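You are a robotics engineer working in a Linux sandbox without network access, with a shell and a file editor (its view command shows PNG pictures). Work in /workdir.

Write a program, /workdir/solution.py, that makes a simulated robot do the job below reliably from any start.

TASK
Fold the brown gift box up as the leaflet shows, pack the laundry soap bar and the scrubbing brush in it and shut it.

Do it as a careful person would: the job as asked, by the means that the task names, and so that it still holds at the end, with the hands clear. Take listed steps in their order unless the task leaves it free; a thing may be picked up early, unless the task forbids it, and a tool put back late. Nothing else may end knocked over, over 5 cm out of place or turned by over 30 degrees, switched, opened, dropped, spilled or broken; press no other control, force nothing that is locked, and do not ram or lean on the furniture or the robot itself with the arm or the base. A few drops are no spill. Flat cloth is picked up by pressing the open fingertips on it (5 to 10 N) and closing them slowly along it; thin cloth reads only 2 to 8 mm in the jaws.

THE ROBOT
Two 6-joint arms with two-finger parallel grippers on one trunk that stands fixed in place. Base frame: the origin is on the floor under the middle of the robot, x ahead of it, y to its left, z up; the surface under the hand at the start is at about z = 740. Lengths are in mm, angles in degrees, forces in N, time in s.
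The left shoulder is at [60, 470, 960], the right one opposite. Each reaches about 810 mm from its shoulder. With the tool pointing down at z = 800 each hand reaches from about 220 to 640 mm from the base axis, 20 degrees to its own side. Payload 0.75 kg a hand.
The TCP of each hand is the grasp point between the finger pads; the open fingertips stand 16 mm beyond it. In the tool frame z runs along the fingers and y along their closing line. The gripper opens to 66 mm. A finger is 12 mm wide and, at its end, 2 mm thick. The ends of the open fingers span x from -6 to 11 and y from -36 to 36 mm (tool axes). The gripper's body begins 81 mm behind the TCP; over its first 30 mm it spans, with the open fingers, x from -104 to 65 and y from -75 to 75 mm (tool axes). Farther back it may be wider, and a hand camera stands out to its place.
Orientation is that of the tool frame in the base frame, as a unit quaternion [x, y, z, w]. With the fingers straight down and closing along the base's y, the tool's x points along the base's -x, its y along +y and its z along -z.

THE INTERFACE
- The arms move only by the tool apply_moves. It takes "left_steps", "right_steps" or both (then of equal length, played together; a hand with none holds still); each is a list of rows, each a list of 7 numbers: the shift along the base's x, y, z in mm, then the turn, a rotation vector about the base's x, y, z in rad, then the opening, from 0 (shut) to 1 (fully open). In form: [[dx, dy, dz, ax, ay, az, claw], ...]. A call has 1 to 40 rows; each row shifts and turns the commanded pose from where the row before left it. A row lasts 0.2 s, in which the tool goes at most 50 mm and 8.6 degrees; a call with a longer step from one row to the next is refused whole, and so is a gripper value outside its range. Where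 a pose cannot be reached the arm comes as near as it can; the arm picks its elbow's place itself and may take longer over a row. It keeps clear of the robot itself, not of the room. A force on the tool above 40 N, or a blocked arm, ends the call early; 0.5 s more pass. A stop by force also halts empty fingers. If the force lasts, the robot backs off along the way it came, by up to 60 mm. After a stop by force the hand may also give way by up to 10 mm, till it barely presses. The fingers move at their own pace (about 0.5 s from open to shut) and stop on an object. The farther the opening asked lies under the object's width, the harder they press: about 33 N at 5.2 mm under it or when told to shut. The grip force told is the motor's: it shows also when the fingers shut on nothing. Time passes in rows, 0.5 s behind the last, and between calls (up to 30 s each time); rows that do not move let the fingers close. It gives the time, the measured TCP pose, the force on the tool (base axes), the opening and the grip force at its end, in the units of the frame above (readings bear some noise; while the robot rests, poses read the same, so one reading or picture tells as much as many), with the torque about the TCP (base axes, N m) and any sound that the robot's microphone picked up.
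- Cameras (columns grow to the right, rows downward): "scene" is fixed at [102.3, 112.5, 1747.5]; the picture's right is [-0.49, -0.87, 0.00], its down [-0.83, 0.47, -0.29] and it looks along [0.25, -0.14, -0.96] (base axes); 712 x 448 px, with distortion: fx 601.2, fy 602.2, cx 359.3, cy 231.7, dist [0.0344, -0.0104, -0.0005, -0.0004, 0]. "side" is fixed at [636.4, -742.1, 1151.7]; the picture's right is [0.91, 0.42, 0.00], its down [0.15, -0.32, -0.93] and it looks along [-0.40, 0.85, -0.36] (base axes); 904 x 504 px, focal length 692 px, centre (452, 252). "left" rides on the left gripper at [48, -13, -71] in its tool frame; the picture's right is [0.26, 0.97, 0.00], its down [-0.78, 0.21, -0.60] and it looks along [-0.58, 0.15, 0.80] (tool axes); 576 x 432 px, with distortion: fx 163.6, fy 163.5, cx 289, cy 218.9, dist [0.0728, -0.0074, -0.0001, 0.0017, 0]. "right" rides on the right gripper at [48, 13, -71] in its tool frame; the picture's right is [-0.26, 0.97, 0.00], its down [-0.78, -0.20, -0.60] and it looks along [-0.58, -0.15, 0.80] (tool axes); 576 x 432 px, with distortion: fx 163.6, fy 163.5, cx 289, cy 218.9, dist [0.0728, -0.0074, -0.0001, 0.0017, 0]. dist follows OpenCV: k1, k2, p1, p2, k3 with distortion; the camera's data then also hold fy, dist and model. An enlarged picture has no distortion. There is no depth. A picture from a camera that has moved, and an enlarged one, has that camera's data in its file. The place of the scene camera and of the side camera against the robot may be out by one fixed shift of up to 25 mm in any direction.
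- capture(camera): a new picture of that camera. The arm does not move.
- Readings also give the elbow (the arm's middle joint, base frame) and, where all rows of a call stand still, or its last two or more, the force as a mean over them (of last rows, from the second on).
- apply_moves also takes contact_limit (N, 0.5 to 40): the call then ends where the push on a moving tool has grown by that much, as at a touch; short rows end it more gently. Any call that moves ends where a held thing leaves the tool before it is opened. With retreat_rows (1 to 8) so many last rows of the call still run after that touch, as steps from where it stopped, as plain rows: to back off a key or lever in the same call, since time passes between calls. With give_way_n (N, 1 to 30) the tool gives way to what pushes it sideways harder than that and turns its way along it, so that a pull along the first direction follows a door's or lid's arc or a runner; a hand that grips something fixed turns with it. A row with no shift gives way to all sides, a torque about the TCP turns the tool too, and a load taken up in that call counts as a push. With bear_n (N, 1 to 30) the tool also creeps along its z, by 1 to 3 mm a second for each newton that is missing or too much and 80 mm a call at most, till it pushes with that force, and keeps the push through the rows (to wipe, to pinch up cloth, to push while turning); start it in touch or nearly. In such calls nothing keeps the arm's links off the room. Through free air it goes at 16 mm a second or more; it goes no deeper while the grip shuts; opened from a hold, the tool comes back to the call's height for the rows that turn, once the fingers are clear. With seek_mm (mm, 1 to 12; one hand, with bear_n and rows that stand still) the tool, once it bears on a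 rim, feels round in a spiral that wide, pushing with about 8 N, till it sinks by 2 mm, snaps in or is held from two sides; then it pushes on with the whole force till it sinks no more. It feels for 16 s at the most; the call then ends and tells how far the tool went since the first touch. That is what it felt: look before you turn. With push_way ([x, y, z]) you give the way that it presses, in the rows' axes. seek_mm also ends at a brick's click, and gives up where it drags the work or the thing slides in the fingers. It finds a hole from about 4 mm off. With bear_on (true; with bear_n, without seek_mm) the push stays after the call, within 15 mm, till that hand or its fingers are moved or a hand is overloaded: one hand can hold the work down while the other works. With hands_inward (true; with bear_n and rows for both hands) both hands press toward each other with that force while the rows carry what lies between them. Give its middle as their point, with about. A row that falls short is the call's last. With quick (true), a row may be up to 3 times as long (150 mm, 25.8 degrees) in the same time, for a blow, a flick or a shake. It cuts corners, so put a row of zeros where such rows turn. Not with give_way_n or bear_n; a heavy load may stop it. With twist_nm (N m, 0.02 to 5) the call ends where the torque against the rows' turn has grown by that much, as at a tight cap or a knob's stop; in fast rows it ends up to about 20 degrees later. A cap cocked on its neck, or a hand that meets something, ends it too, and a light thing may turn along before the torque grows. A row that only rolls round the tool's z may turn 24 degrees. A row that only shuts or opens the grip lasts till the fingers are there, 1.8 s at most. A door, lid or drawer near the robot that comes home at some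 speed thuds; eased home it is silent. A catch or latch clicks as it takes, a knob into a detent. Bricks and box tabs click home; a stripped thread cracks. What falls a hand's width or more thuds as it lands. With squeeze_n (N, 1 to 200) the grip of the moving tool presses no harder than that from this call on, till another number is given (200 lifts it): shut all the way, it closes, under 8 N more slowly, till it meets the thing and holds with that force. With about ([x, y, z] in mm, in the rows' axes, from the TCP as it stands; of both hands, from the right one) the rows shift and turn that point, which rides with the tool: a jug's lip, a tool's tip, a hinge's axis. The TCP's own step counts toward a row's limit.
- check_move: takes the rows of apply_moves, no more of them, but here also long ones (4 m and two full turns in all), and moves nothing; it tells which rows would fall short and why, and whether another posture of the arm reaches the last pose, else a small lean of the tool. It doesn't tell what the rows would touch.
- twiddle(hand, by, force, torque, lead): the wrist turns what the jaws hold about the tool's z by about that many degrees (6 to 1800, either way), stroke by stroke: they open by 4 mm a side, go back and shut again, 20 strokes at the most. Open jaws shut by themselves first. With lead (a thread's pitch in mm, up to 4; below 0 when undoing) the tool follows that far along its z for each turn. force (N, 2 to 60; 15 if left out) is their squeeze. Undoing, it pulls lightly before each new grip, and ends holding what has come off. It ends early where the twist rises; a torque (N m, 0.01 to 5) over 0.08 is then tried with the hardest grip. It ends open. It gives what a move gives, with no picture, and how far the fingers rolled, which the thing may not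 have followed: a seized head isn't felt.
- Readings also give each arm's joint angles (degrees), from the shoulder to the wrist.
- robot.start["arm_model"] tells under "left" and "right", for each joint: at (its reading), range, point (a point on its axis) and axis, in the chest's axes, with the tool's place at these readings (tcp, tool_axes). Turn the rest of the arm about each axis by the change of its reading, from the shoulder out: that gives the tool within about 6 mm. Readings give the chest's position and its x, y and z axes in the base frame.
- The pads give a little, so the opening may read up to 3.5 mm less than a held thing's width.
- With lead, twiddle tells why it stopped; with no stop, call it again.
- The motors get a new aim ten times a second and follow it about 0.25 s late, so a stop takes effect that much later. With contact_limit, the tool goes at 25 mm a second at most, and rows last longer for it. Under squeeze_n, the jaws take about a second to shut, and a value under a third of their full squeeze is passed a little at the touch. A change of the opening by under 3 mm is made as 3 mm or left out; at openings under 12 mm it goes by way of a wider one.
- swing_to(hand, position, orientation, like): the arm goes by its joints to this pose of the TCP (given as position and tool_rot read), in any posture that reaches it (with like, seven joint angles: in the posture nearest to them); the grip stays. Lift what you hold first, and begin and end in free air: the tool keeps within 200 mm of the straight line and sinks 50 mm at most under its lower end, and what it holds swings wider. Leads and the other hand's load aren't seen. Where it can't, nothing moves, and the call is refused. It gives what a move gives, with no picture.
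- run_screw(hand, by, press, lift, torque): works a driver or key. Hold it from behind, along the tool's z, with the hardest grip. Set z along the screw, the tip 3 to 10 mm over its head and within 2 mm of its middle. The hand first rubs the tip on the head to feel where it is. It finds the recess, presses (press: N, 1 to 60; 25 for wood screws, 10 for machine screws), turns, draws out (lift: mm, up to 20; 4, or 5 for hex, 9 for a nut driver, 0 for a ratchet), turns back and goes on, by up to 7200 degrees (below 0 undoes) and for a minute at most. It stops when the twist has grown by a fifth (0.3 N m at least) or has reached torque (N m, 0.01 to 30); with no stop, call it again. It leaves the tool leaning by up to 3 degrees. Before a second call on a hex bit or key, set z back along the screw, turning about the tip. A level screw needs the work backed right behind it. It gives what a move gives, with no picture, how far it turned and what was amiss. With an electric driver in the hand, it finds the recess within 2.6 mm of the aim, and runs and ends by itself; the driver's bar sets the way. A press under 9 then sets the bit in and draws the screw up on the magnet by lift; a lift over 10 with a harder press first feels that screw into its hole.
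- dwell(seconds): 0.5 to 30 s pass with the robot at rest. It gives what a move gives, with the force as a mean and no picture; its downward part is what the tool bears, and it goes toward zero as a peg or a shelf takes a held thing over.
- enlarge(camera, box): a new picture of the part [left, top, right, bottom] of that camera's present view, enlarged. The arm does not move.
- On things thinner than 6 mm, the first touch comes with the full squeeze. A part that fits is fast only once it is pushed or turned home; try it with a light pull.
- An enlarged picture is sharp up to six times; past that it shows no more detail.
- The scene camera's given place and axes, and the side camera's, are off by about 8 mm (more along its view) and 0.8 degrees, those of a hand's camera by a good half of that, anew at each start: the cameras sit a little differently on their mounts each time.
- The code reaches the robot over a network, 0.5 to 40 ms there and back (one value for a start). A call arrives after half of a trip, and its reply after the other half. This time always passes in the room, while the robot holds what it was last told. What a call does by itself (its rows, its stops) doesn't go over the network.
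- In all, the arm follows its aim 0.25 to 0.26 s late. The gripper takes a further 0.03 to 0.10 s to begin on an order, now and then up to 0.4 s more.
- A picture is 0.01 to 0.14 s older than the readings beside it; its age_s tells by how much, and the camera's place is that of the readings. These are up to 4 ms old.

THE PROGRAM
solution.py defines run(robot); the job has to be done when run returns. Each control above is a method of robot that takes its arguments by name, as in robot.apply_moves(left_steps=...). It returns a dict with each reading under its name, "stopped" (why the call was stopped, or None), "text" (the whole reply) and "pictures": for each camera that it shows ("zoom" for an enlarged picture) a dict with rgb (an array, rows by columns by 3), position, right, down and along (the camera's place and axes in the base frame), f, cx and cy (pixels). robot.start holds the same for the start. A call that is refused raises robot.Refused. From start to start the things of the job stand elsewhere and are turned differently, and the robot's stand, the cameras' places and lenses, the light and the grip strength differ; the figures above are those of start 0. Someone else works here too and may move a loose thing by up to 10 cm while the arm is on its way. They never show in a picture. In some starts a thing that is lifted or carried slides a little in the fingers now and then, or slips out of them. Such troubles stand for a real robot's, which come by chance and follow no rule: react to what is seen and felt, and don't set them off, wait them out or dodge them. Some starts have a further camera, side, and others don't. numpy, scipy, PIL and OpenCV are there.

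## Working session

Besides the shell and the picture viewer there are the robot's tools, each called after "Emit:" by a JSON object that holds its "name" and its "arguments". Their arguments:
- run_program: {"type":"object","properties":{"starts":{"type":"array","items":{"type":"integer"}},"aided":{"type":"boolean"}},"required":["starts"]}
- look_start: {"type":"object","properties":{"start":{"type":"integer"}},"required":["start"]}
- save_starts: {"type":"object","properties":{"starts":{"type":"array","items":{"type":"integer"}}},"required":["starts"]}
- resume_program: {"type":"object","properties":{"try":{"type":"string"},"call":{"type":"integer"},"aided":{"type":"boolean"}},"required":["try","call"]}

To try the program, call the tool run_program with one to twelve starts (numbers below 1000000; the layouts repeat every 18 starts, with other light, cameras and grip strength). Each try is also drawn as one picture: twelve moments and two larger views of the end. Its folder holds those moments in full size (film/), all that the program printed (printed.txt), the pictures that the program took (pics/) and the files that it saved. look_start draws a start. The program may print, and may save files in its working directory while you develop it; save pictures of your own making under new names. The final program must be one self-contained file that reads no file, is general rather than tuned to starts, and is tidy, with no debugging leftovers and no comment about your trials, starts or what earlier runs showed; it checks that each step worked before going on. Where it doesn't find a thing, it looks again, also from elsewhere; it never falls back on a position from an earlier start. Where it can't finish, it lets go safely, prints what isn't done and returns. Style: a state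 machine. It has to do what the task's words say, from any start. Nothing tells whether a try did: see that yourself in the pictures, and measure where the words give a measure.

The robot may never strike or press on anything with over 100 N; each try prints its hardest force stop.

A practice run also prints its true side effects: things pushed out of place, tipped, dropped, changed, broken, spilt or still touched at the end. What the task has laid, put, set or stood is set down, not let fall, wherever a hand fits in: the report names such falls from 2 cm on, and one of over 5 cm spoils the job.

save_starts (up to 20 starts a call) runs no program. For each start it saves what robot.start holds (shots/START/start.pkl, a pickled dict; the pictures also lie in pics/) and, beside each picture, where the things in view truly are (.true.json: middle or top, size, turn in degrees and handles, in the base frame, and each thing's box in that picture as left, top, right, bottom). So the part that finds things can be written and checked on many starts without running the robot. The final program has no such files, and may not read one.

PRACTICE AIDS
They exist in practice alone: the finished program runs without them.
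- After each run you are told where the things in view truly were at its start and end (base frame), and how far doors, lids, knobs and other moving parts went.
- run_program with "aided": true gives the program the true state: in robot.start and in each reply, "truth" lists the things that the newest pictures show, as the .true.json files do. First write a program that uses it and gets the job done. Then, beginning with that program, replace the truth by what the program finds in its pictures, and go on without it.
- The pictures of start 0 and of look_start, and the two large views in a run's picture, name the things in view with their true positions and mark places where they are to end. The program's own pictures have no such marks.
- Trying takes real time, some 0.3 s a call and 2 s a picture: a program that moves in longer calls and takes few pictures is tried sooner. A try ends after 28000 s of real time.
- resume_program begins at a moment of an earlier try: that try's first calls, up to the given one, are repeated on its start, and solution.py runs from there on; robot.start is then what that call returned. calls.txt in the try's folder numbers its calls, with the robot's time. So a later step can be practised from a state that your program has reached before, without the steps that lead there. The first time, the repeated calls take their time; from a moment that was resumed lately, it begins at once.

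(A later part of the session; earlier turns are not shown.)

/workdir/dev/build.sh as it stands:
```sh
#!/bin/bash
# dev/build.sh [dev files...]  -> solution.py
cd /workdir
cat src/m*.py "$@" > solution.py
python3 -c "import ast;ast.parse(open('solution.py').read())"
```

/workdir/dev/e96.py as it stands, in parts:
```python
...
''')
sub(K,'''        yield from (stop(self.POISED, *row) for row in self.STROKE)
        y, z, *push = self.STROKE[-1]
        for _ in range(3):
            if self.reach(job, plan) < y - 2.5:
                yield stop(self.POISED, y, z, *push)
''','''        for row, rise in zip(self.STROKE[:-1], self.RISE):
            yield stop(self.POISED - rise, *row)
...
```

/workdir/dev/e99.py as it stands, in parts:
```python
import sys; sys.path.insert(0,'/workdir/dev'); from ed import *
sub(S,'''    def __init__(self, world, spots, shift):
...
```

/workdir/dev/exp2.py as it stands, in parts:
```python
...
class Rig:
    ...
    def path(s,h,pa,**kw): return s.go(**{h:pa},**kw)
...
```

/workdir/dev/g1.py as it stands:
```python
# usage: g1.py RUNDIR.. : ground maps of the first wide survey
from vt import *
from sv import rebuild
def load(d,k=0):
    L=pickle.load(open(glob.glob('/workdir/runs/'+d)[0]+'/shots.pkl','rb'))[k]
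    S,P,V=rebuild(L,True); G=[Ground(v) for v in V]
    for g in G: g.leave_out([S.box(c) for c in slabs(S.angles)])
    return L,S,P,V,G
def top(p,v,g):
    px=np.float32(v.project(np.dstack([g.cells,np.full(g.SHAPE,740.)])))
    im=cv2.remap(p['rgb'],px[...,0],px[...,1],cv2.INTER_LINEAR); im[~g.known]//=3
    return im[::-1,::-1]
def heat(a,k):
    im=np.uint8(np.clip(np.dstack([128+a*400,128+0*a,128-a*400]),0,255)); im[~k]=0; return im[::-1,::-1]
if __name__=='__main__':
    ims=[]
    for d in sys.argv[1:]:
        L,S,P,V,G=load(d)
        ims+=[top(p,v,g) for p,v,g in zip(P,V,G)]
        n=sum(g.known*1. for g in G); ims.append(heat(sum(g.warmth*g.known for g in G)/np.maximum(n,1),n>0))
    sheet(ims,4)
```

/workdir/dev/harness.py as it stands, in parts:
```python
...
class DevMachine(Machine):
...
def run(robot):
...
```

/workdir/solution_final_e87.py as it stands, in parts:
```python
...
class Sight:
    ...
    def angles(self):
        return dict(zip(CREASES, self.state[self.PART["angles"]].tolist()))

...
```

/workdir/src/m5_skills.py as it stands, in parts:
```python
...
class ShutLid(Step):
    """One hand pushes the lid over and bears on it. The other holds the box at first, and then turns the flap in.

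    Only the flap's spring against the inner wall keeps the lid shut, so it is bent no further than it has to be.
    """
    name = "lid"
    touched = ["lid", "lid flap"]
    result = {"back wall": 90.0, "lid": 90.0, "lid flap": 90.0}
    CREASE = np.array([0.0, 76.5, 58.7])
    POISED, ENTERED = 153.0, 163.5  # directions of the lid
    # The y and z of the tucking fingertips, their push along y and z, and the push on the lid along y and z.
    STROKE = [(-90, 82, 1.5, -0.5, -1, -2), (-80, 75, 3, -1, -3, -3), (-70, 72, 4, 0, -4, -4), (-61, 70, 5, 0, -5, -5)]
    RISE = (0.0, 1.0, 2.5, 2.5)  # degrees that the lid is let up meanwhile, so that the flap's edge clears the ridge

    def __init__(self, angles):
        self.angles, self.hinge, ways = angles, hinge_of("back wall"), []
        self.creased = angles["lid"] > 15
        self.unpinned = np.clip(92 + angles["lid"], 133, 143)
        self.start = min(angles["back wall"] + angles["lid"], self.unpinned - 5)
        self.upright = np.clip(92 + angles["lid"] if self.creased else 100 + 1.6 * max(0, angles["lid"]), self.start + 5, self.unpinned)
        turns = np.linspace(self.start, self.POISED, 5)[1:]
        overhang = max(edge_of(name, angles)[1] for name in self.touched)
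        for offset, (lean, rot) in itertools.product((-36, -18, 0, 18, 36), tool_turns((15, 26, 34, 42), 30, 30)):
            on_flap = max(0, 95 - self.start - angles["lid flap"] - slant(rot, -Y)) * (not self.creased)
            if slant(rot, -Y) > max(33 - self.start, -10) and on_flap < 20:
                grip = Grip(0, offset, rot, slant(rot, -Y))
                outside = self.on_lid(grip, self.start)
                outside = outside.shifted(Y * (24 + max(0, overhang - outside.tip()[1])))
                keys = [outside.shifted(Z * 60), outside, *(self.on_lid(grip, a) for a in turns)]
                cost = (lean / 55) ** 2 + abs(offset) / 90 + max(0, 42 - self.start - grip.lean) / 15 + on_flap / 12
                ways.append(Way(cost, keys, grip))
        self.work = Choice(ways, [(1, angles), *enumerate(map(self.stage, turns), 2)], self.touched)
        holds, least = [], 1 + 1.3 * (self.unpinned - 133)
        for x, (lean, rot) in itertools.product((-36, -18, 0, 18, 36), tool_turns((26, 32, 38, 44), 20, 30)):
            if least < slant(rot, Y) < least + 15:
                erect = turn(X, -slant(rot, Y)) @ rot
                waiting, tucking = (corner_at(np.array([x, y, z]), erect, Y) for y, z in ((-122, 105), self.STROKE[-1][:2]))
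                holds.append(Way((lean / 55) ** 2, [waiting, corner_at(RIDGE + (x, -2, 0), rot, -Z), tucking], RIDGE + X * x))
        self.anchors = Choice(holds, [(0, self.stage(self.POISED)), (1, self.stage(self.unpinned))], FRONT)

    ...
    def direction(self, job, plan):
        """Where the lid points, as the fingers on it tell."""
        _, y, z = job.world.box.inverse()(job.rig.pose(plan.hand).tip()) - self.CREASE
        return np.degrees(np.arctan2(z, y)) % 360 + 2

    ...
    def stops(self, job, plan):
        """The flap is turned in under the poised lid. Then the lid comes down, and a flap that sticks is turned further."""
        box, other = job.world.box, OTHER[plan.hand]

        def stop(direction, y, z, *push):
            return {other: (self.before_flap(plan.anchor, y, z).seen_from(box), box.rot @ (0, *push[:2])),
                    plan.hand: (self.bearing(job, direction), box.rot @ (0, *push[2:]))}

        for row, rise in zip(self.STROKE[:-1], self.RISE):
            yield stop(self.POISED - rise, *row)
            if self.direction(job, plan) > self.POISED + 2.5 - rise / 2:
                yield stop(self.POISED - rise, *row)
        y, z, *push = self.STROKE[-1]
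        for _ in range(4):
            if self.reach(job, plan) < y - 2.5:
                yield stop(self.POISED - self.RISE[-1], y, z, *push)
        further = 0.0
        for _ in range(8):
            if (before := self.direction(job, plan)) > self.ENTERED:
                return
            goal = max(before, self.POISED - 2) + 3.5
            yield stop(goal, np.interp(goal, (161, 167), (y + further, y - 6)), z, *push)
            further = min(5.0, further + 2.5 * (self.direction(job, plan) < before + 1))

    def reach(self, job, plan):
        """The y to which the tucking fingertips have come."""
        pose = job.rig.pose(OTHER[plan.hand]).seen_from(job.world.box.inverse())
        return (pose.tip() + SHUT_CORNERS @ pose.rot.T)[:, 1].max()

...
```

```bash
cd /workdir && cat > dev/e100.py <<'E'
import sys; sys.path.insert(0,'/workdir/dev'); from ed import *
sub(K,'''    RISE = (0.0, 1.0, 2.5, 2.5)  # degrees that the lid is let up meanwhile, so that the flap's edge clears the ridge
''','')
sub(K,'''        for row, rise in zip(self.STROKE[:-1], self.RISE):
            yield stop(self.POISED - rise, *row)
            if self.direction(job, plan) > self.POISED + 2.5 - rise / 2:
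                yield stop(self.POISED - rise, *row)
        y, z, *push = self.STROKE[-1]
        for _ in range(4):
            if self.reach(job, plan) < y - 2.5:
                yield stop(self.POISED - self.RISE[-1], y, z, *push)
''','''        yield from (stop(self.POISED, *row) for row in self.STROKE)
        y, z, *push = self.STROKE[-1]
        for _ in range(3):
            if self.reach(job, plan) < y - 2.5:
                yield stop(self.POISED, y, z, *push)
''')
sub(K,'(-90, 82, 1.5, -0.5, -1, -2)','(-90, 82, 1.5, -0.5, -1, -1)')
sub(K,'    POISED, ENTERED = 153.0, 163.5  # directions of the lid\n','    ENTERED = 163.5  # the direction of the lid from which the flap is inside the front wall\n')
sub(K,'''        self.creased = angles["lid"] > 15
''','''        self.creased = angles["lid"] > 15
        self.ajar = 150.0 if self.creased else 152.5
''')
s=open(K).read().replace('self.POISED','self.ajar'); open(K,'w').write(s)
E
python3 dev/e100.py; grep -n POISED src/*.py; diff -r src_bak_089 src -x __pycache__ | grep '^>' | cut -c1-170; cat > dev/t100.py <<'E'

def main(job):
    DevMachine.MOST_TROUBLES = 6
    DevMachine(job).run()
E
dev/build.sh dev/harness.py dev/t100.py; cd dev; (timeout 550 python3 dry3.py 9 1 | grep -v corner | cut -c1-600 &  timeout 550 python3 dry3.py 17 2 | grep -v corner | cut -c1-600; wait)
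```

```text
> import copy
>     ENTERED = 163.5  # the direction of the lid from which the flap is inside the front wall
>     STROKE = [(-90, 82, 1.5, -0.5, -1, -1), (-80, 75, 3, -1, -3, -3), (-70, 72, 4, 0, -4, -4), (-61, 70, 5, 0, -5, -5)]
>         self.ajar = 150.0 if self.creased else 152.5
>         turns = np.linspace(self.start, self.ajar, 5)[1:]
>         self.anchors = Choice(holds, [(0, self.stage(self.ajar)), (1, self.stage(self.unpinned))], FRONT)
>             depth = np.interp(direction, (self.upright - 1, self.upright + 3, self.ajar), (115, 38, 50))
>             depth = np.interp(direction, (self.unpinned - 3, self.ajar), (24, 50))
>         rig.go(hand, *(self.on_lid(grip, a).seen_from(box) for a in np.linspace(self.unpinned + 3, self.ajar, 3)[1:]), step=8)
>         if self.direction(job, plan) < self.ajar - 12:
>         yield from (stop(self.ajar, *row) for row in self.STROKE)
>                 yield stop(self.ajar, y, z, *push)
>             goal = max(before, self.ajar - 2) + 3.5
>                 rig.go(plan.hand, self.bearing(job, self.ajar - 3), step=8)
>     def check_flap(self, job, plan):
>         """Looks before the lid is pressed down, for a flap that is pressed flat on the ridge loses its crease."""
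>         job.expect({"back wall": 88.0, "lid": self.direction(job, plan) - 86}, doubt=3.0)
>         if job.likeliest_angle(OTHER[plan.hand], "lid flap", 93, (55, 40)) < 72:
>             job.rig.go(plan.hand, self.bearing(job, self.ajar - 3), step=8)
>             raise Trouble("the flap has slipped out over the front wall")
> 
>         for phase in (self.swing_over, self.tuck_flap, self.check_flap, self.press_home):
>     LEANS = (0, 15, 28, 38, 45)
>     def __init__(self, world, spots, shift, leans=LEANS):
>         for way in anchor_ways(spots, leans):
>     """Slides a loose thing in the same way. The finger presses behind its middle line, so as not to tip it over."""
>     def __init__(self, name, world, shift, leans):
>         behind = -8 * unit(shift) @ self.lay_at.rot[:, 1]
>         spots = [world.box.inverse()(self.lay_at((x, behind, SIZES[name][2]))) for x in (0, -12, 12, -34, 34)]
>         super().__init__(world, spots, shift, leans)
>     """A step that drags a loose thing to where an arm can pick it up, with its plan; or None.
> 
>     The finger grips worst at its greatest lean, so that is the last resort.
>     """
>     for leans, length, heading in itertools.product((Drag.LEANS[:-1], Drag.LEANS[-1:]), (60, 90, 120, 160, 200), range(0, 360, 20)):
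>             step = Fetch(name, world, shift, leans)
>     def likeliest_angle(self, hand, name, expected, others):
>         """The angle of a crease as a hand's camera and the scene camera show it, with the benefit of the doubt for what is expected."""
>         views, fits = [self.close_up(), self.view(hand)], []
>         for angle in (expected, *others):
>             sight = copy.deepcopy(self.sight)
>             sight.loosen(9.0)
>             sight.assume_angle(name, angle, 5.0)
>             sight.refine(views)
>             fits.append((sight.merit(views, sight.angles, None) + 5 * (angle == expected), sight.angles[name]))
>         self.note("fits " + " ".join(f"{merit:.0f}@{angle:.0f}" for merit, angle in fits))
>         return max(fits)[1]
> 
The box is folded, packed and shut.
9 98s Park-so(688,-304,15)2 Nrs0 Frs1 Nls1 Fls2 [C 435,30,18 0] Tlfe2 Trbe2 [C 435,30,144 1] Trfe2 Srs0 Tlbe2 Sls1 Niw1 Rfw1 [C 390,90,-162 0] Riw3 St0 Nlf1 Flf3 [C 570,60,135 1] Nllw1 Fllw0 Nrlw1 Frlw2 [C 390,30,-144 1] Rbw2 Psb2 Fetch-br(608,-249,123)3 Pb4 Sl2
The box is folded, packed and shut.
1 97s Park-so(624,-288,18)0 Fetch-br(540,-108,123)1 Park-br(576,-224,25)2 Nrs0 Frs1 [C 400,105,41 0] Nls0 Fls2 Tlfe2 Trbe3 [C 435,90,126 0] Trfe2 Srs1 Tlbe3 Sls1 Niw2 [C 390,60,180 0] Rfw0 Riw2 St0 Nllw2 [C 615,-60,63 3] Fllw1 Nrlw1 Nlf1 Frlw2 Flf3 [C 410,24,-32 4] [C 322,60,-72 0] Rbw2 Psb1 Pb2 [C 367,90,-9 1] Sl1
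The box is folded, packed and shut.
17 169s Park-so(624,-288,18)0 Park-br(656,-192,-5)2 Nls0 Nrs0 Frs2 Fls3 [C 435,30,18 0] Tlfe2 Trbe2 [C 435,30,-36 0] Tlbe2 Sls0 Trfe2 Srs1 [C 435,0,18 0] Niw1 Rfw0 [C 367,30,-18 1] Riw3 St0 Nlf0 Nllw1 Nrlw3 [C 548,-90,36 1] Frlw1 Flf1 Fllw2 [C 412,30,-18 0] Rbw2 Psb1 Pb2 Sl1
The box is folded, packed and shut.
2 111s Park-br(640,-288,17)0 Fetch-so(544,-76,165)3 Park-so(656,-192,-5)2 Nls0 Nrs0 [D 420,10,59 0] Frs0 Fls1 Trbe2 Tlfe2 Tlbe4 Sls0 [C 480,60,162 0] Trfe2 Srs1 Niw1 Rfw1 [C 390,90,-162 0] Riw3 St0 Nlf1 Flf3 [C 570,60,135 1] Nllw1 Fllw0 Nrlw1 Frlw2 [C 390,0,-162 1] Rbw2 Pb1 Psb3 Sl1
```

```bash
cd /workdir && ls -la && ls runs | tail -8 && cat dev/final.sh && wc -l src/*.py
```

```text
total 564
drwxr-xr-x  25 agent agent   4096 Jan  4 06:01 .
drwxr-xr-x  22 root  root    4096 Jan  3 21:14 ..
drwxr-xr-x   2 agent agent   4096 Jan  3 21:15 __pycache__
drwxr-xr-x   2 agent agent   4096 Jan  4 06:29 dev
drwxr-xr-x   2 agent agent   4096 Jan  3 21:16 pics
drwxr-xr-x 251 agent agent  12288 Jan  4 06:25 runs
drwxr-xr-x  39 agent agent   4096 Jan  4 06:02 shots
-rw-r--r--   1 agent agent 153027 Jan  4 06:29 solution.py
-rw-r--r--   1 agent agent 141698 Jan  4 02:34 solution_final_e84.py
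-rw-r--r--   1 agent agent 141880 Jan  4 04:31 solution_final_e87.py
drwxr-xr-x   2 agent agent   4096 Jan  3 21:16 src
drwxr-xr-x   2 agent agent   4096 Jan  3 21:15 src_bak_053
drwxr-xr-x   2 agent agent   4096 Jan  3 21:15 src_bak_056
drwxr-xr-x   2 agent agent   4096 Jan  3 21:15 src_bak_057
drwxr-xr-x   2 agent agent   4096 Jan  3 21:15 src_bak_066
drwxr-xr-x   2 agent agent   4096 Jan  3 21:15 src_bak_067
drwxr-xr-x   2 agent agent   4096 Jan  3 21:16 src_bak_068
drwxr-xr-x   2 agent agent   4096 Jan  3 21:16 src_bak_069
drwxr-xr-x   2 agent agent   4096 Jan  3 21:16 src_bak_070e2
drwxr-xr-x   2 agent agent   4096 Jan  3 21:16 src_bak_071
drwxr-xr-x   2 agent agent   4096 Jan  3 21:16 src_bak_073
drwxr-xr-x   2 agent agent   4096 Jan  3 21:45 src_bak_074
drwxr-xr-x   2 agent agent   4096 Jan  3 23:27 src_bak_077
drwxr-xr-x   2 agent agent   4096 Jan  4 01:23 src_bak_081
drwxr-xr-x   2 agent agent   4096 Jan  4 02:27 src_bak_083
drwxr-xr-x   2 agent agent   4096 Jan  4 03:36 src_bak_085
drwxr-xr-x   2 agent agent   4096 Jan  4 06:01 src_bak_089
drwxr-xr-x   3 agent agent   4096 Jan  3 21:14 start0
091_start181
092_start181
093_start181
094_start181
095_start181
097_start181
098_start153
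099_start153
#!/bin/bash
# the program without the dev notes
cd /workdir; cat src/m*.py | grep -v '^ *\(job\|self\)\.note(' | grep -v '^ *if note: note(' | sed 's/, note=job\.note//; s/, note=None//' > solution.py
python3 -c "import solution" && ! grep -n 'note[(=]' solution.py | grep -v note_trouble
   270 src/m1_model.py
   265 src/m2_rig.py
   238 src/m3_plan.py
   494 src/m4_vision.py
   785 src/m5_skills.py
   396 src/m6_slide.py
   373 src/m7_job.py
   100 src/m8_states.py
  2921 total
```

```bash
cd /workdir && diff -ru src_bak_089 src | head -300
```

```text
diff -ru src_bak_089/m1_model.py src/m1_model.py
--- src_bak_089/m1_model.py	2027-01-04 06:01:21.927519735 +0000
+++ src/m1_model.py	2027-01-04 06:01:53.644401091 +0000
@@ -4,6 +4,7 @@
 Box frame: origin on the table under the middle of the base, y toward the lid, z up.
 """
 import collections
+import copy
 import enum
 import functools
 import heapq
diff -ru src_bak_089/m5_skills.py src/m5_skills.py
--- src_bak_089/m5_skills.py	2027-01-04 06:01:21.927465295 +0000
+++ src/m5_skills.py	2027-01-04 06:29:19.868633561 +0000
@@ -608,17 +608,18 @@
     touched = ["lid", "lid flap"]
     result = {"back wall": 90.0, "lid": 90.0, "lid flap": 90.0}
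     CREASE = np.array([0.0, 76.5, 58.7])
-    POISED, ENTERED = 153.0, 163.5  # directions of the lid
+    ENTERED = 163.5  # the direction of the lid from which the flap is inside the front wall
     # The y and z of the tucking fingertips, their push along y and z, and the push on the lid along y and z.
-    STROKE = [(-90, 82, 1.5, -0.5, -1, -2), (-80, 75, 3, -1, -3, -3), (-70, 72, 4, 0, -4, -4), (-61, 70, 5, 0, -5, -5)]
+    STROKE = [(-90, 82, 1.5, -0.5, -1, -1), (-80, 75, 3, -1, -3, -3), (-70, 72, 4, 0, -4, -4), (-61, 70, 5, 0, -5, -5)]
 
     def __init__(self, angles):
         self.angles, self.hinge, ways = angles, hinge_of("back wall"), []
         self.creased = angles["lid"] > 15
+        self.ajar = 150.0 if self.creased else 152.5
         self.unpinned = np.clip(92 + angles["lid"], 133, 143)
         self.start = min(angles["back wall"] + angles["lid"], self.unpinned - 5)
         self.upright = np.clip(92 + angles["lid"] if self.creased else 100 + 1.6 * max(0, angles["lid"]), self.start + 5, self.unpinned)
-        turns = np.linspace(self.start, self.POISED, 5)[1:]
+        turns = np.linspace(self.start, self.ajar, 5)[1:]
         overhang = max(edge_of(name, angles)[1] for name in self.touched)
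         for offset, (lean, rot) in itertools.product((-36, -18, 0, 18, 36), tool_turns((15, 26, 34, 42), 30, 30)):
             on_flap = max(0, 95 - self.start - angles["lid flap"] - slant(rot, -Y)) * (not self.creased)
@@ -636,7 +637,7 @@
                 erect = turn(X, -slant(rot, Y)) @ rot
                 waiting, tucking = (corner_at(np.array([x, y, z]), erect, Y) for y, z in ((-122, 105), self.STROKE[-1][:2]))
                 holds.append(Way((lean / 55) ** 2, [waiting, corner_at(RIDGE + (x, -2, 0), rot, -Z), tucking], RIDGE + X * x))
-        self.anchors = Choice(holds, [(0, self.stage(self.POISED)), (1, self.stage(self.unpinned))], FRONT)
+        self.anchors = Choice(holds, [(0, self.stage(self.ajar)), (1, self.stage(self.unpinned))], FRONT)
 
     def stage(self, direction):
         """The creases when the lid points this way. The back wall comes upright before the lid bends much further."""
@@ -652,9 +653,9 @@
         slope = max(90 - grip.lean, direction)
         edge = panel_frames(self.stage(direction))["lid"]((grip.offset, PANELS["lid flap"].at + BOARD / 2, 0))
         if self.creased:
-            depth = np.interp(direction, (self.upright - 1, self.upright + 3, self.POISED), (115, 38, 50))
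+            depth = np.interp(direction, (self.upright - 1, self.upright + 3, self.ajar), (115, 38, 50))
         else:
-            depth = np.interp(direction, (self.unpinned - 3, self.POISED), (24, 50))
+            depth = np.interp(direction, (self.unpinned - 3, self.ajar), (24, 50))
         return corner_at(edge - self.hinge.radial(slope) * depth, grip.rot, self.hinge.radial(slope + 90))
 
     def before_flap(self, hold, y, z):
@@ -690,7 +691,7 @@
             self.jammed(job, plan)
         here = rig.pose(other).opened(0)
         rig.go(other, here, here.shifted(Z * 8), here.shifted(box.rot @ (0, -40, 30)), plan.anchor.keys[0].seen_from(box), step=14)
-        rig.go(hand, *(self.on_lid(grip, a).seen_from(box) for a in np.linspace(self.unpinned + 3, self.POISED, 3)[1:]), step=8)
+        rig.go(hand, *(self.on_lid(grip, a).seen_from(box) for a in np.linspace(self.unpinned + 3, self.ajar, 3)[1:]), step=8)
         job.note("down")
 
     def jammed(self, job, plan):
@@ -701,7 +702,7 @@
 
     def poise(self, job, plan):
         rig, other = job.rig, OTHER[plan.hand]
-        if self.direction(job, plan) < self.POISED - 12:
+        if self.direction(job, plan) < self.ajar - 12:
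             self.jammed(job, plan)
         rig.settle(other, within=2, tries=1)
         job.expect({"back wall": 90.0}, doubt=1.5)
@@ -722,16 +723,16 @@
             return {other: (self.before_flap(plan.anchor, y, z).seen_from(box), box.rot @ (0, *push[:2])),
                     plan.hand: (self.bearing(job, direction), box.rot @ (0, *push[2:]))}
 
-        yield from (stop(self.POISED, *row) for row in self.STROKE)
+        yield from (stop(self.ajar, *row) for row in self.STROKE)
         y, z, *push = self.STROKE[-1]
         for _ in range(3):
             if self.reach(job, plan) < y - 2.5:
-                yield stop(self.POISED, y, z, *push)
+                yield stop(self.ajar, y, z, *push)
         further = 0.0
         for _ in range(8):
             if (before := self.direction(job, plan)) > self.ENTERED:
                 return
-            goal = max(before, self.POISED - 2) + 3.5
+            goal = max(before, self.ajar - 2) + 3.5
             yield stop(goal, np.interp(goal, (161, 167), (y + further, y - 6)), z, *push)
             further = min(5.0, further + 2.5 * (self.direction(job, plan) < before + 1))
 
@@ -747,7 +748,7 @@
             rig.follow(self.stops(job, plan), most=5, step=8, note=job.note)
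             entered = self.direction(job, plan) > self.ENTERED - 1.5 and self.reach(job, plan) > -73
             if not entered:
-                rig.go(plan.hand, self.bearing(job, self.POISED - 3), step=8)
+                rig.go(plan.hand, self.bearing(job, self.ajar - 3), step=8)
             box = job.world.box
             rig.go(other, rig.pose(other).opened(0).shifted(box.rot @ (0, -14, 4)), plan.anchor.keys[0].seen_from(box), step=12)
             job.note("let go")
@@ -755,6 +756,13 @@
                 return
         raise Trouble("the flap did not go in")
 
+    def check_flap(self, job, plan):
+        """Looks before the lid is pressed down, for a flap that is pressed flat on the ridge loses its crease."""
+        job.expect({"back wall": 88.0, "lid": self.direction(job, plan) - 86}, doubt=3.0)
+        if job.likeliest_angle(OTHER[plan.hand], "lid flap", 93, (55, 40)) < 72:
+            job.rig.go(plan.hand, self.bearing(job, self.ajar - 3), step=8)
+            raise Trouble("the flap has slipped out over the front wall")
+
     def press_home(self, job, plan):
         rig, hand = job.rig, plan.hand
         rig.follow(({hand: (self.bearing(job, a), -4 * Z)} for a in (173, 180)), most=3, step=8, note=job.note)
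@@ -766,7 +774,7 @@
         rig.lift_off(hand, HOVER - 20)
 
     def perform(self, job, plan):
-        for phase in (self.swing_over, self.tuck_flap, self.press_home):
+        for phase in (self.swing_over, self.tuck_flap, self.check_flap, self.press_home):
             phase(job, plan)
 
 
diff -ru src_bak_089/m6_slide.py src/m6_slide.py
--- src_bak_089/m6_slide.py	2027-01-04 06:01:21.927565565 +0000
+++ src/m6_slide.py	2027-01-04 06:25:06.381647323 +0000
@@ -43,10 +43,11 @@
     name = "box"
     PRESS = 14.0
     EDGEWAYS = 0.73  # a finger that slants more than this over its narrow edge has no grip
+    LEANS = (0, 15, 28, 38, 45)
 
-    def __init__(self, world, spots, shift):
+    def __init__(self, world, spots, shift, leans=LEANS):
         self.shift, along, ways = shift, shift @ world.box.rot, []
-        for way in anchor_ways(spots, (0, 15, 28, 38, 45)):
+        for way in anchor_ways(spots, leans):
             hover, press = way.keys
             if abs(press.rot[2, 0] / press.rot[2, 2]) < self.EDGEWAYS:
                 ways.append(Way(way.cost, [self.viewpoint(hover), press, press.shifted(along), hover.shifted(along)], way.style))
@@ -81,12 +82,14 @@
 
 
 class Fetch(Drag):
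-    """Slides a loose thing in the same way. A finger that slipped would tip it over."""
+    """Slides a loose thing in the same way. The finger presses behind its middle line, so as not to tip it over."""
     EDGEWAYS = 0.6
 
-    def __init__(self, name, world, shift):
+    def __init__(self, name, world, shift, leans):
         self.name, self.touched, self.lay_at = name, [name], world.things[name]
-        super().__init__(world, [world.box.inverse()(self.lay_at((x, 0, SIZES[name][2]))) for x in (0, -12, 12, -34, 34)], shift)
+        behind = -8 * unit(shift) @ self.lay_at.rot[:, 1]
+        spots = [world.box.inverse()(self.lay_at((x, behind, SIZES[name][2]))) for x in (0, -12, 12, -34, 34)]
+        super().__init__(world, spots, shift, leans)
 
     def viewpoint(self, hover):
         """The fingers point at the thing, and are open so as not to hide it from the camera."""
@@ -243,15 +246,18 @@
 
 
 def plan_fetch(name, world):
-    """A step that drags a loose thing to where an arm can pick it up, with its plan; or None."""
+    """A step that drags a loose thing to where an arm can pick it up, with its plan; or None.
+
+    The finger grips worst at its greatest lean, so that is the last resort.
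+    """
     thing = world.things[name]
-    for length, heading in itertools.product((60, 90, 120, 160, 200), range(0, 360, 20)):
+    for leans, length, heading in itertools.product((Drag.LEANS[:-1], Drag.LEANS[-1:]), (60, 90, 120, 160, 200), range(0, 360, 20)):
         shift = turn(Z, heading) @ X * length
         swept = thing(rim_of(name)) + np.linspace(0.15, 1, 7)[:, None, None] * shift
         roomy = room_beside(name, world, swept) > 10 and room_beside(name, world, swept[-1]) > 28
         moved = replace(world, things={**world.things, name: Frame(thing.rot, thing.origin + shift)})
         if roomy and world.edge.inverse()(swept)[..., 0].min() > 15 and within_grasp(name, moved):
-            step = Fetch(name, world, shift)
+            step = Fetch(name, world, shift, leans)
             if plan := best_plan(step, world, TRIFLING):
                 return step, plan
     return None
diff -ru src_bak_089/m7_job.py src/m7_job.py
--- src_bak_089/m7_job.py	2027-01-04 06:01:21.927613285 +0000
+++ src/m7_job.py	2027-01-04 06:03:37.811709447 +0000
@@ -235,6 +235,18 @@
         self.adopt()
         return self.world.box
 
+    def likeliest_angle(self, hand, name, expected, others):
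+        """The angle of a crease as a hand's camera and the scene camera show it, with the benefit of the doubt for what is expected."""
+        views, fits = [self.close_up(), self.view(hand)], []
+        for angle in (expected, *others):
+            sight = copy.deepcopy(self.sight)
+            sight.loosen(9.0)
+            sight.assume_angle(name, angle, 5.0)
+            sight.refine(views)
+            fits.append((sight.merit(views, sight.angles, None) + 5 * (angle == expected), sight.angles[name]))
+        self.note("fits " + " ".join(f"{merit:.0f}@{angle:.0f}" for merit, angle in fits))
+        return max(fits)[1]
+
     def expect(self, angles, doubt=6.0):
         for name, angle in angles.items():
             if name in CREASES:
```

```bash
cd /workdir && cat dev/build.sh && wc -l dev/harness.py dev/t100.py && cat dev/t100.py | head -60
```

```text
#!/bin/bash
# dev/build.sh [dev files...]  -> solution.py
cd /workdir
cat src/m*.py "$@" > solution.py
python3 -c "import ast;ast.parse(open('solution.py').read())"
 125 dev/harness.py
   4 dev/t100.py
 129 total

def main(job):
    DevMachine.MOST_TROUBLES = 6
    DevMachine(job).run()
```

```bash
cd /workdir && sed -n 1,140p dev/harness.py | cut -c1-200
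```

```text
# ================= dev harness (real sight, truth only for printing) =================
import pickle, base64, time as _time
np.set_printoptions(precision=1, suppress=True, linewidth=200)
I = lambda v: ','.join(f'{x:.0f}' for x in v)
SHORT = {k: ''.join(w[0] for w in k.split()) for k in CREASES}
SAVED = None

class DevRig(Rig):
    def __init__(s, robot):
        s.T = {}; s.fresh = set(); s.shots = []; s.log = []; s.aim = {}; s.calls = -1
        super().__init__(robot); s.take(robot.start)
    def take(s, r):
        for t in r.get('truth') or []: s.T[t['name'].replace('brown gift box ', '')] = t
        if r.get('truth'): s.fresh = {t['name'].replace('brown gift box ', '') for t in r['truth']}
        s.calls += 1
        if 'left_position' in r:
            for l in r['text'].split('\n'):
                if not l.startswith(('stop', 't:', 'left_', 'right_', 'chest', 'left joints allow', 'right joints allow')): print('   NOTE', l[:200])
        s.log.append(({h: (p.tcp, p.rot) for h, p in s.aim.items()}, {k: v for k, v in r.items() if k != 'pictures'}))
        return super().take(r)
    def true_box(s):
        b = s.T['brown gift box']; return on_table([*b['centre'][:2], b['yaw']])
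    def true_angles(s): return {k: s.T[k]['now'] if k in s.T else 0.0 for k in CREASES}
    told = {}
    def brief(s, changes=False):
        if not s.T: return f"t={s.reply['t']:.0f} #{s.calls}"
        b = s.T['brown gift box']; old, s.told = s.told, s.true_angles()
        return f"t={s.reply['t']:.0f} #{s.calls} ({b['centre'][0]:.0f},{b['centre'][1]:.0f},{b['yaw']:.0f}{'^%d' % b['tilt'] if b['tilt'] else ''}) " + ' '.join(f"{SHORT[k]}={v:.{int(abs(v) < 9)}f}{''
    lay = {}
    def items(s, changes):
        old, s.lay = s.lay, {k[-5:]: I([*v['centre'], v['yaw'], v['tilt']]) for k, v in s.T.items() if k in ('laundry soap bar', 'scrubbing brush')}
        return ''.join(f' {k}={v}' for k, v in s.lay.items() if v != old.get(k) or not changes)
    def zoom(s, c, X, half):
        p = s.cams[c]
        d = np.asarray(X, float) - p['position']; z = d @ p['along']
        u = p['cx'] + p['f'] * (d @ p['right']) / z; v = p['cy'] + p['f'] * (d @ p['down']) / z
        H, W = p['rgb'].shape[:2]; a = half * p['f'] / z; b = a * H / W
        u = np.clip(u, a, W - a); v = np.clip(v, b, H - b)
        s.enlarged(c, [max(0, u - a), max(0, v - b), min(W, u + a), min(H, v + b)])

class DevJob(Job):
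    verbose = True; plan = None; task = 'LOOK'
    def __init__(s, robot):
        super().__init__(robot); s.rig = DevRig(robot); s.marks = {}; s.shots = []; s.pending = []
        s.rig.cams = dict(robot.start.get('pictures', {}))
        if SAVED:
            d = pickle.loads(base64.b64decode(SAVED)); P = lambda t: Pose(*t); F = lambda t: Frame(*t)
            s.sight.state, s.sight.cov = d['sight']; r = s.rig; r.calls = d['calls']; r.lead = d['lead']
            r.calibration = {h: s.sight.calibration(h) for h in HANDS}
            r.aim = {h: P(d['aim'][h]) for h in HANDS}; r.sent = {h: P(d['sent'][h]) for h in HANDS}
            s.world = World(s.sight.box, F(d['edge']), F(d['leaflet']), {k: F(v) for k, v in d['things'].items()}, s.sight.angles, d.get('ends', (-600, 600)))
            r.cams = {c: {**p, 'rgb': np.zeros(p['rgb'], np.uint8)} for c, p in d['cams'].items()}
            s.scene = View('scene', r.cams['scene']); s.scene.camera = s.sight.camera(s.scene); vars(s).update(d.get('more', {})); r.heard = d.get('heard', '')
            s.done = {(k if isinstance(k, str) else (globals()[k[0]], k[1])): v for k, v in s.done.items()}; s.adopt()
    def state(s):
        r, w, U = s.rig, s.world, lambda o: tuple(vars(o).values())
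        return dict(sight=(s.sight.state.copy(), s.sight.cov.copy()), calls=r.calls, lead=dict(r.lead), aim={h: U(r.aim[h]) for h in HANDS}, sent={h: U(r.sent[h]) for h in HANDS},
                    edge=U(w.edge), ends=w.ends, leaflet=U(w.leaflet), things={k: U(v) for k, v in w.things.items()}, cams={c: {**p, 'rgb': p['rgb'].shape} for c, p in r.cams.items() if c not in HANDS
                    more=dict(done={(k if isinstance(k, str) else (k[0].__name__, k[1])): v for k, v in s.done.items()}, task=s.task), heard='click' * ('click' in r.heard))
    def mark(s): s.marks[s.rig.calls] = s.state()
    def view(s, source, picture=None, **k):
        picture = picture or s.rig.picture(source)
        ok, png = cv2.imencode('.png', picture['rgb'])
        s.pending.append((source, {**picture, 'rgb': png}, {k: v for k, v in s.rig.reply.items() if k not in ('pictures', 'truth', 'text')}))
        s.before = (s.sight.state.copy(), s.sight.cov.copy())
        return super().view(source, picture, **k)
    def seen(s, tag, doubtful=()):
        s.shots.append(dict(tag=tag, views=s.pending, before=s.before, after=s.sight.state.copy(), doubtful=list(doubtful), truth=dict(s.rig.T), calls=s.rig.calls)); s.pending = []
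        if not s.rig.T: return ' '.join([I(s.sight.state[:3]), *[f'{SHORT[k]}={v:.0f}' for k, v in s.sight.angles.items() if abs(v) > 2]])
        d = s.sight.state[:3] - s.rig.true_box().flat(); d[2] = wrap(d[2]); T = s.rig.true_angles()
        return f'err {I(d)} ' + ' '.join(f'{SHORT[k]}{v - T[k]:+.0f}' for k, v in s.sight.angles.items() if abs(v - T[k]) > 3.5 and k in s.rig.fresh)
    def survey(s, **k):
        doubtful = list(s.doubtful)
        try: return super().survey(**k)
        finally: print('   done', s.rig.brief(not s.verbose), '|', s.seen('survey', doubtful)); s.mark()
    def glance(s, hand, **k):
        try: return super().glance(hand, **k)
        finally:
            e = s.seen('glance')
            if s.verbose: print('   glance', e)
    def note(s, tag):
        if not s.verbose: return
        rig, h = s.rig, s.plan.hand; inv = s.world.box.inverse()
        print("  ", tag, "tip", I(inv(rig.pose(h).tip(getattr(s.plan.way.style, 'finger', 0)))), 'F', I(inv.rot @ rig.effort(h)), 'A', I(inv(rig.pose(OTHER[h]).tip())), 'F', I(inv.rot @ rig.effort(OTH
    def carry_out(s, step, plan):
        s.plan = plan; k = plan.way.keys[1]
        print('==', type(step).__name__, step.name, plan.hand, f'cost {plan.cost:.1f}', *(['z', I(k.rot[:, 2] * 10), 'tip', I(k.tip()), *(['anchor', I(plan.anchor.style), I(plan.anchor.keys[1].rot[:, 
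        super().carry_out(step, plan)
    def move_box(s, goal):
        print('== Move to', I(goal), f'cpu {_time.process_time():.0f}'); super().move_box(np.array(goal, float))
    def spot(s, name, hand):
        try: super().spot(name, hand)
        finally:
            s.seen('spot'); t = [v for k, v in s.rig.T.items() if name in k]
            print('   spot', I(s.world.things[name].flat()) if name in s.world.things else None, 'true', *[I([*v['centre'], v['yaw']]) for v in t])
    def see_room(s, views): super().see_room(views); s.room()
    def room(s):
        w = s.world; print('   edge', I(w.edge.flat()), I(w.ends), 'leaflet', I(w.leaflet.flat()), *[f'{k} {I(v.flat())}' for k, v in w.things.items()])

class DevMachine(Machine):
    until = State.DONE; MOST_TROUBLES = 4
    def __init__(s, job):
        super().__init__(job); s.state = s.task = State[job.task]
    def turn(s):
        if s.state is s.until: return State.DONE
        if s.state is not s.task and s.state is not State.RECOVER: print('####', s.state.name, s.job.rig.brief(), f'cpu {_time.process_time():.0f}')
        if s.state is not State.RECOVER: s.job.task = s.state.name
        return super().turn()
    def note_trouble(s, e):
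        super().note_trouble(e); print('   TROUBLE', str(e)[:110], s.job.rig.brief(True))
        if not isinstance(e, Trouble):
            import traceback; print(traceback.format_exc()[-700:])

def main(job): DevMachine(job).run()

def run(robot):
    job = DevJob(robot)
    try: main(job)
    except Exception:
        import traceback; print(traceback.format_exc()[-900:])
    finally:
        print('END', job.rig.brief()); print(' ' * 2600)
        for n, o in (('log', job.rig.log), ('shots', job.shots), ('marks', job.marks)): pickle.dump(o, open(n + '.pkl', 'wb'))
```

```bash
cd /workdir && dev/build.sh dev/harness.py dev/t100.py && cp -r src src_bak_100 && ls -la solution.py
```

```text
-rw-r--r-- 1 agent agent 153027 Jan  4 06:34 solution.py
```

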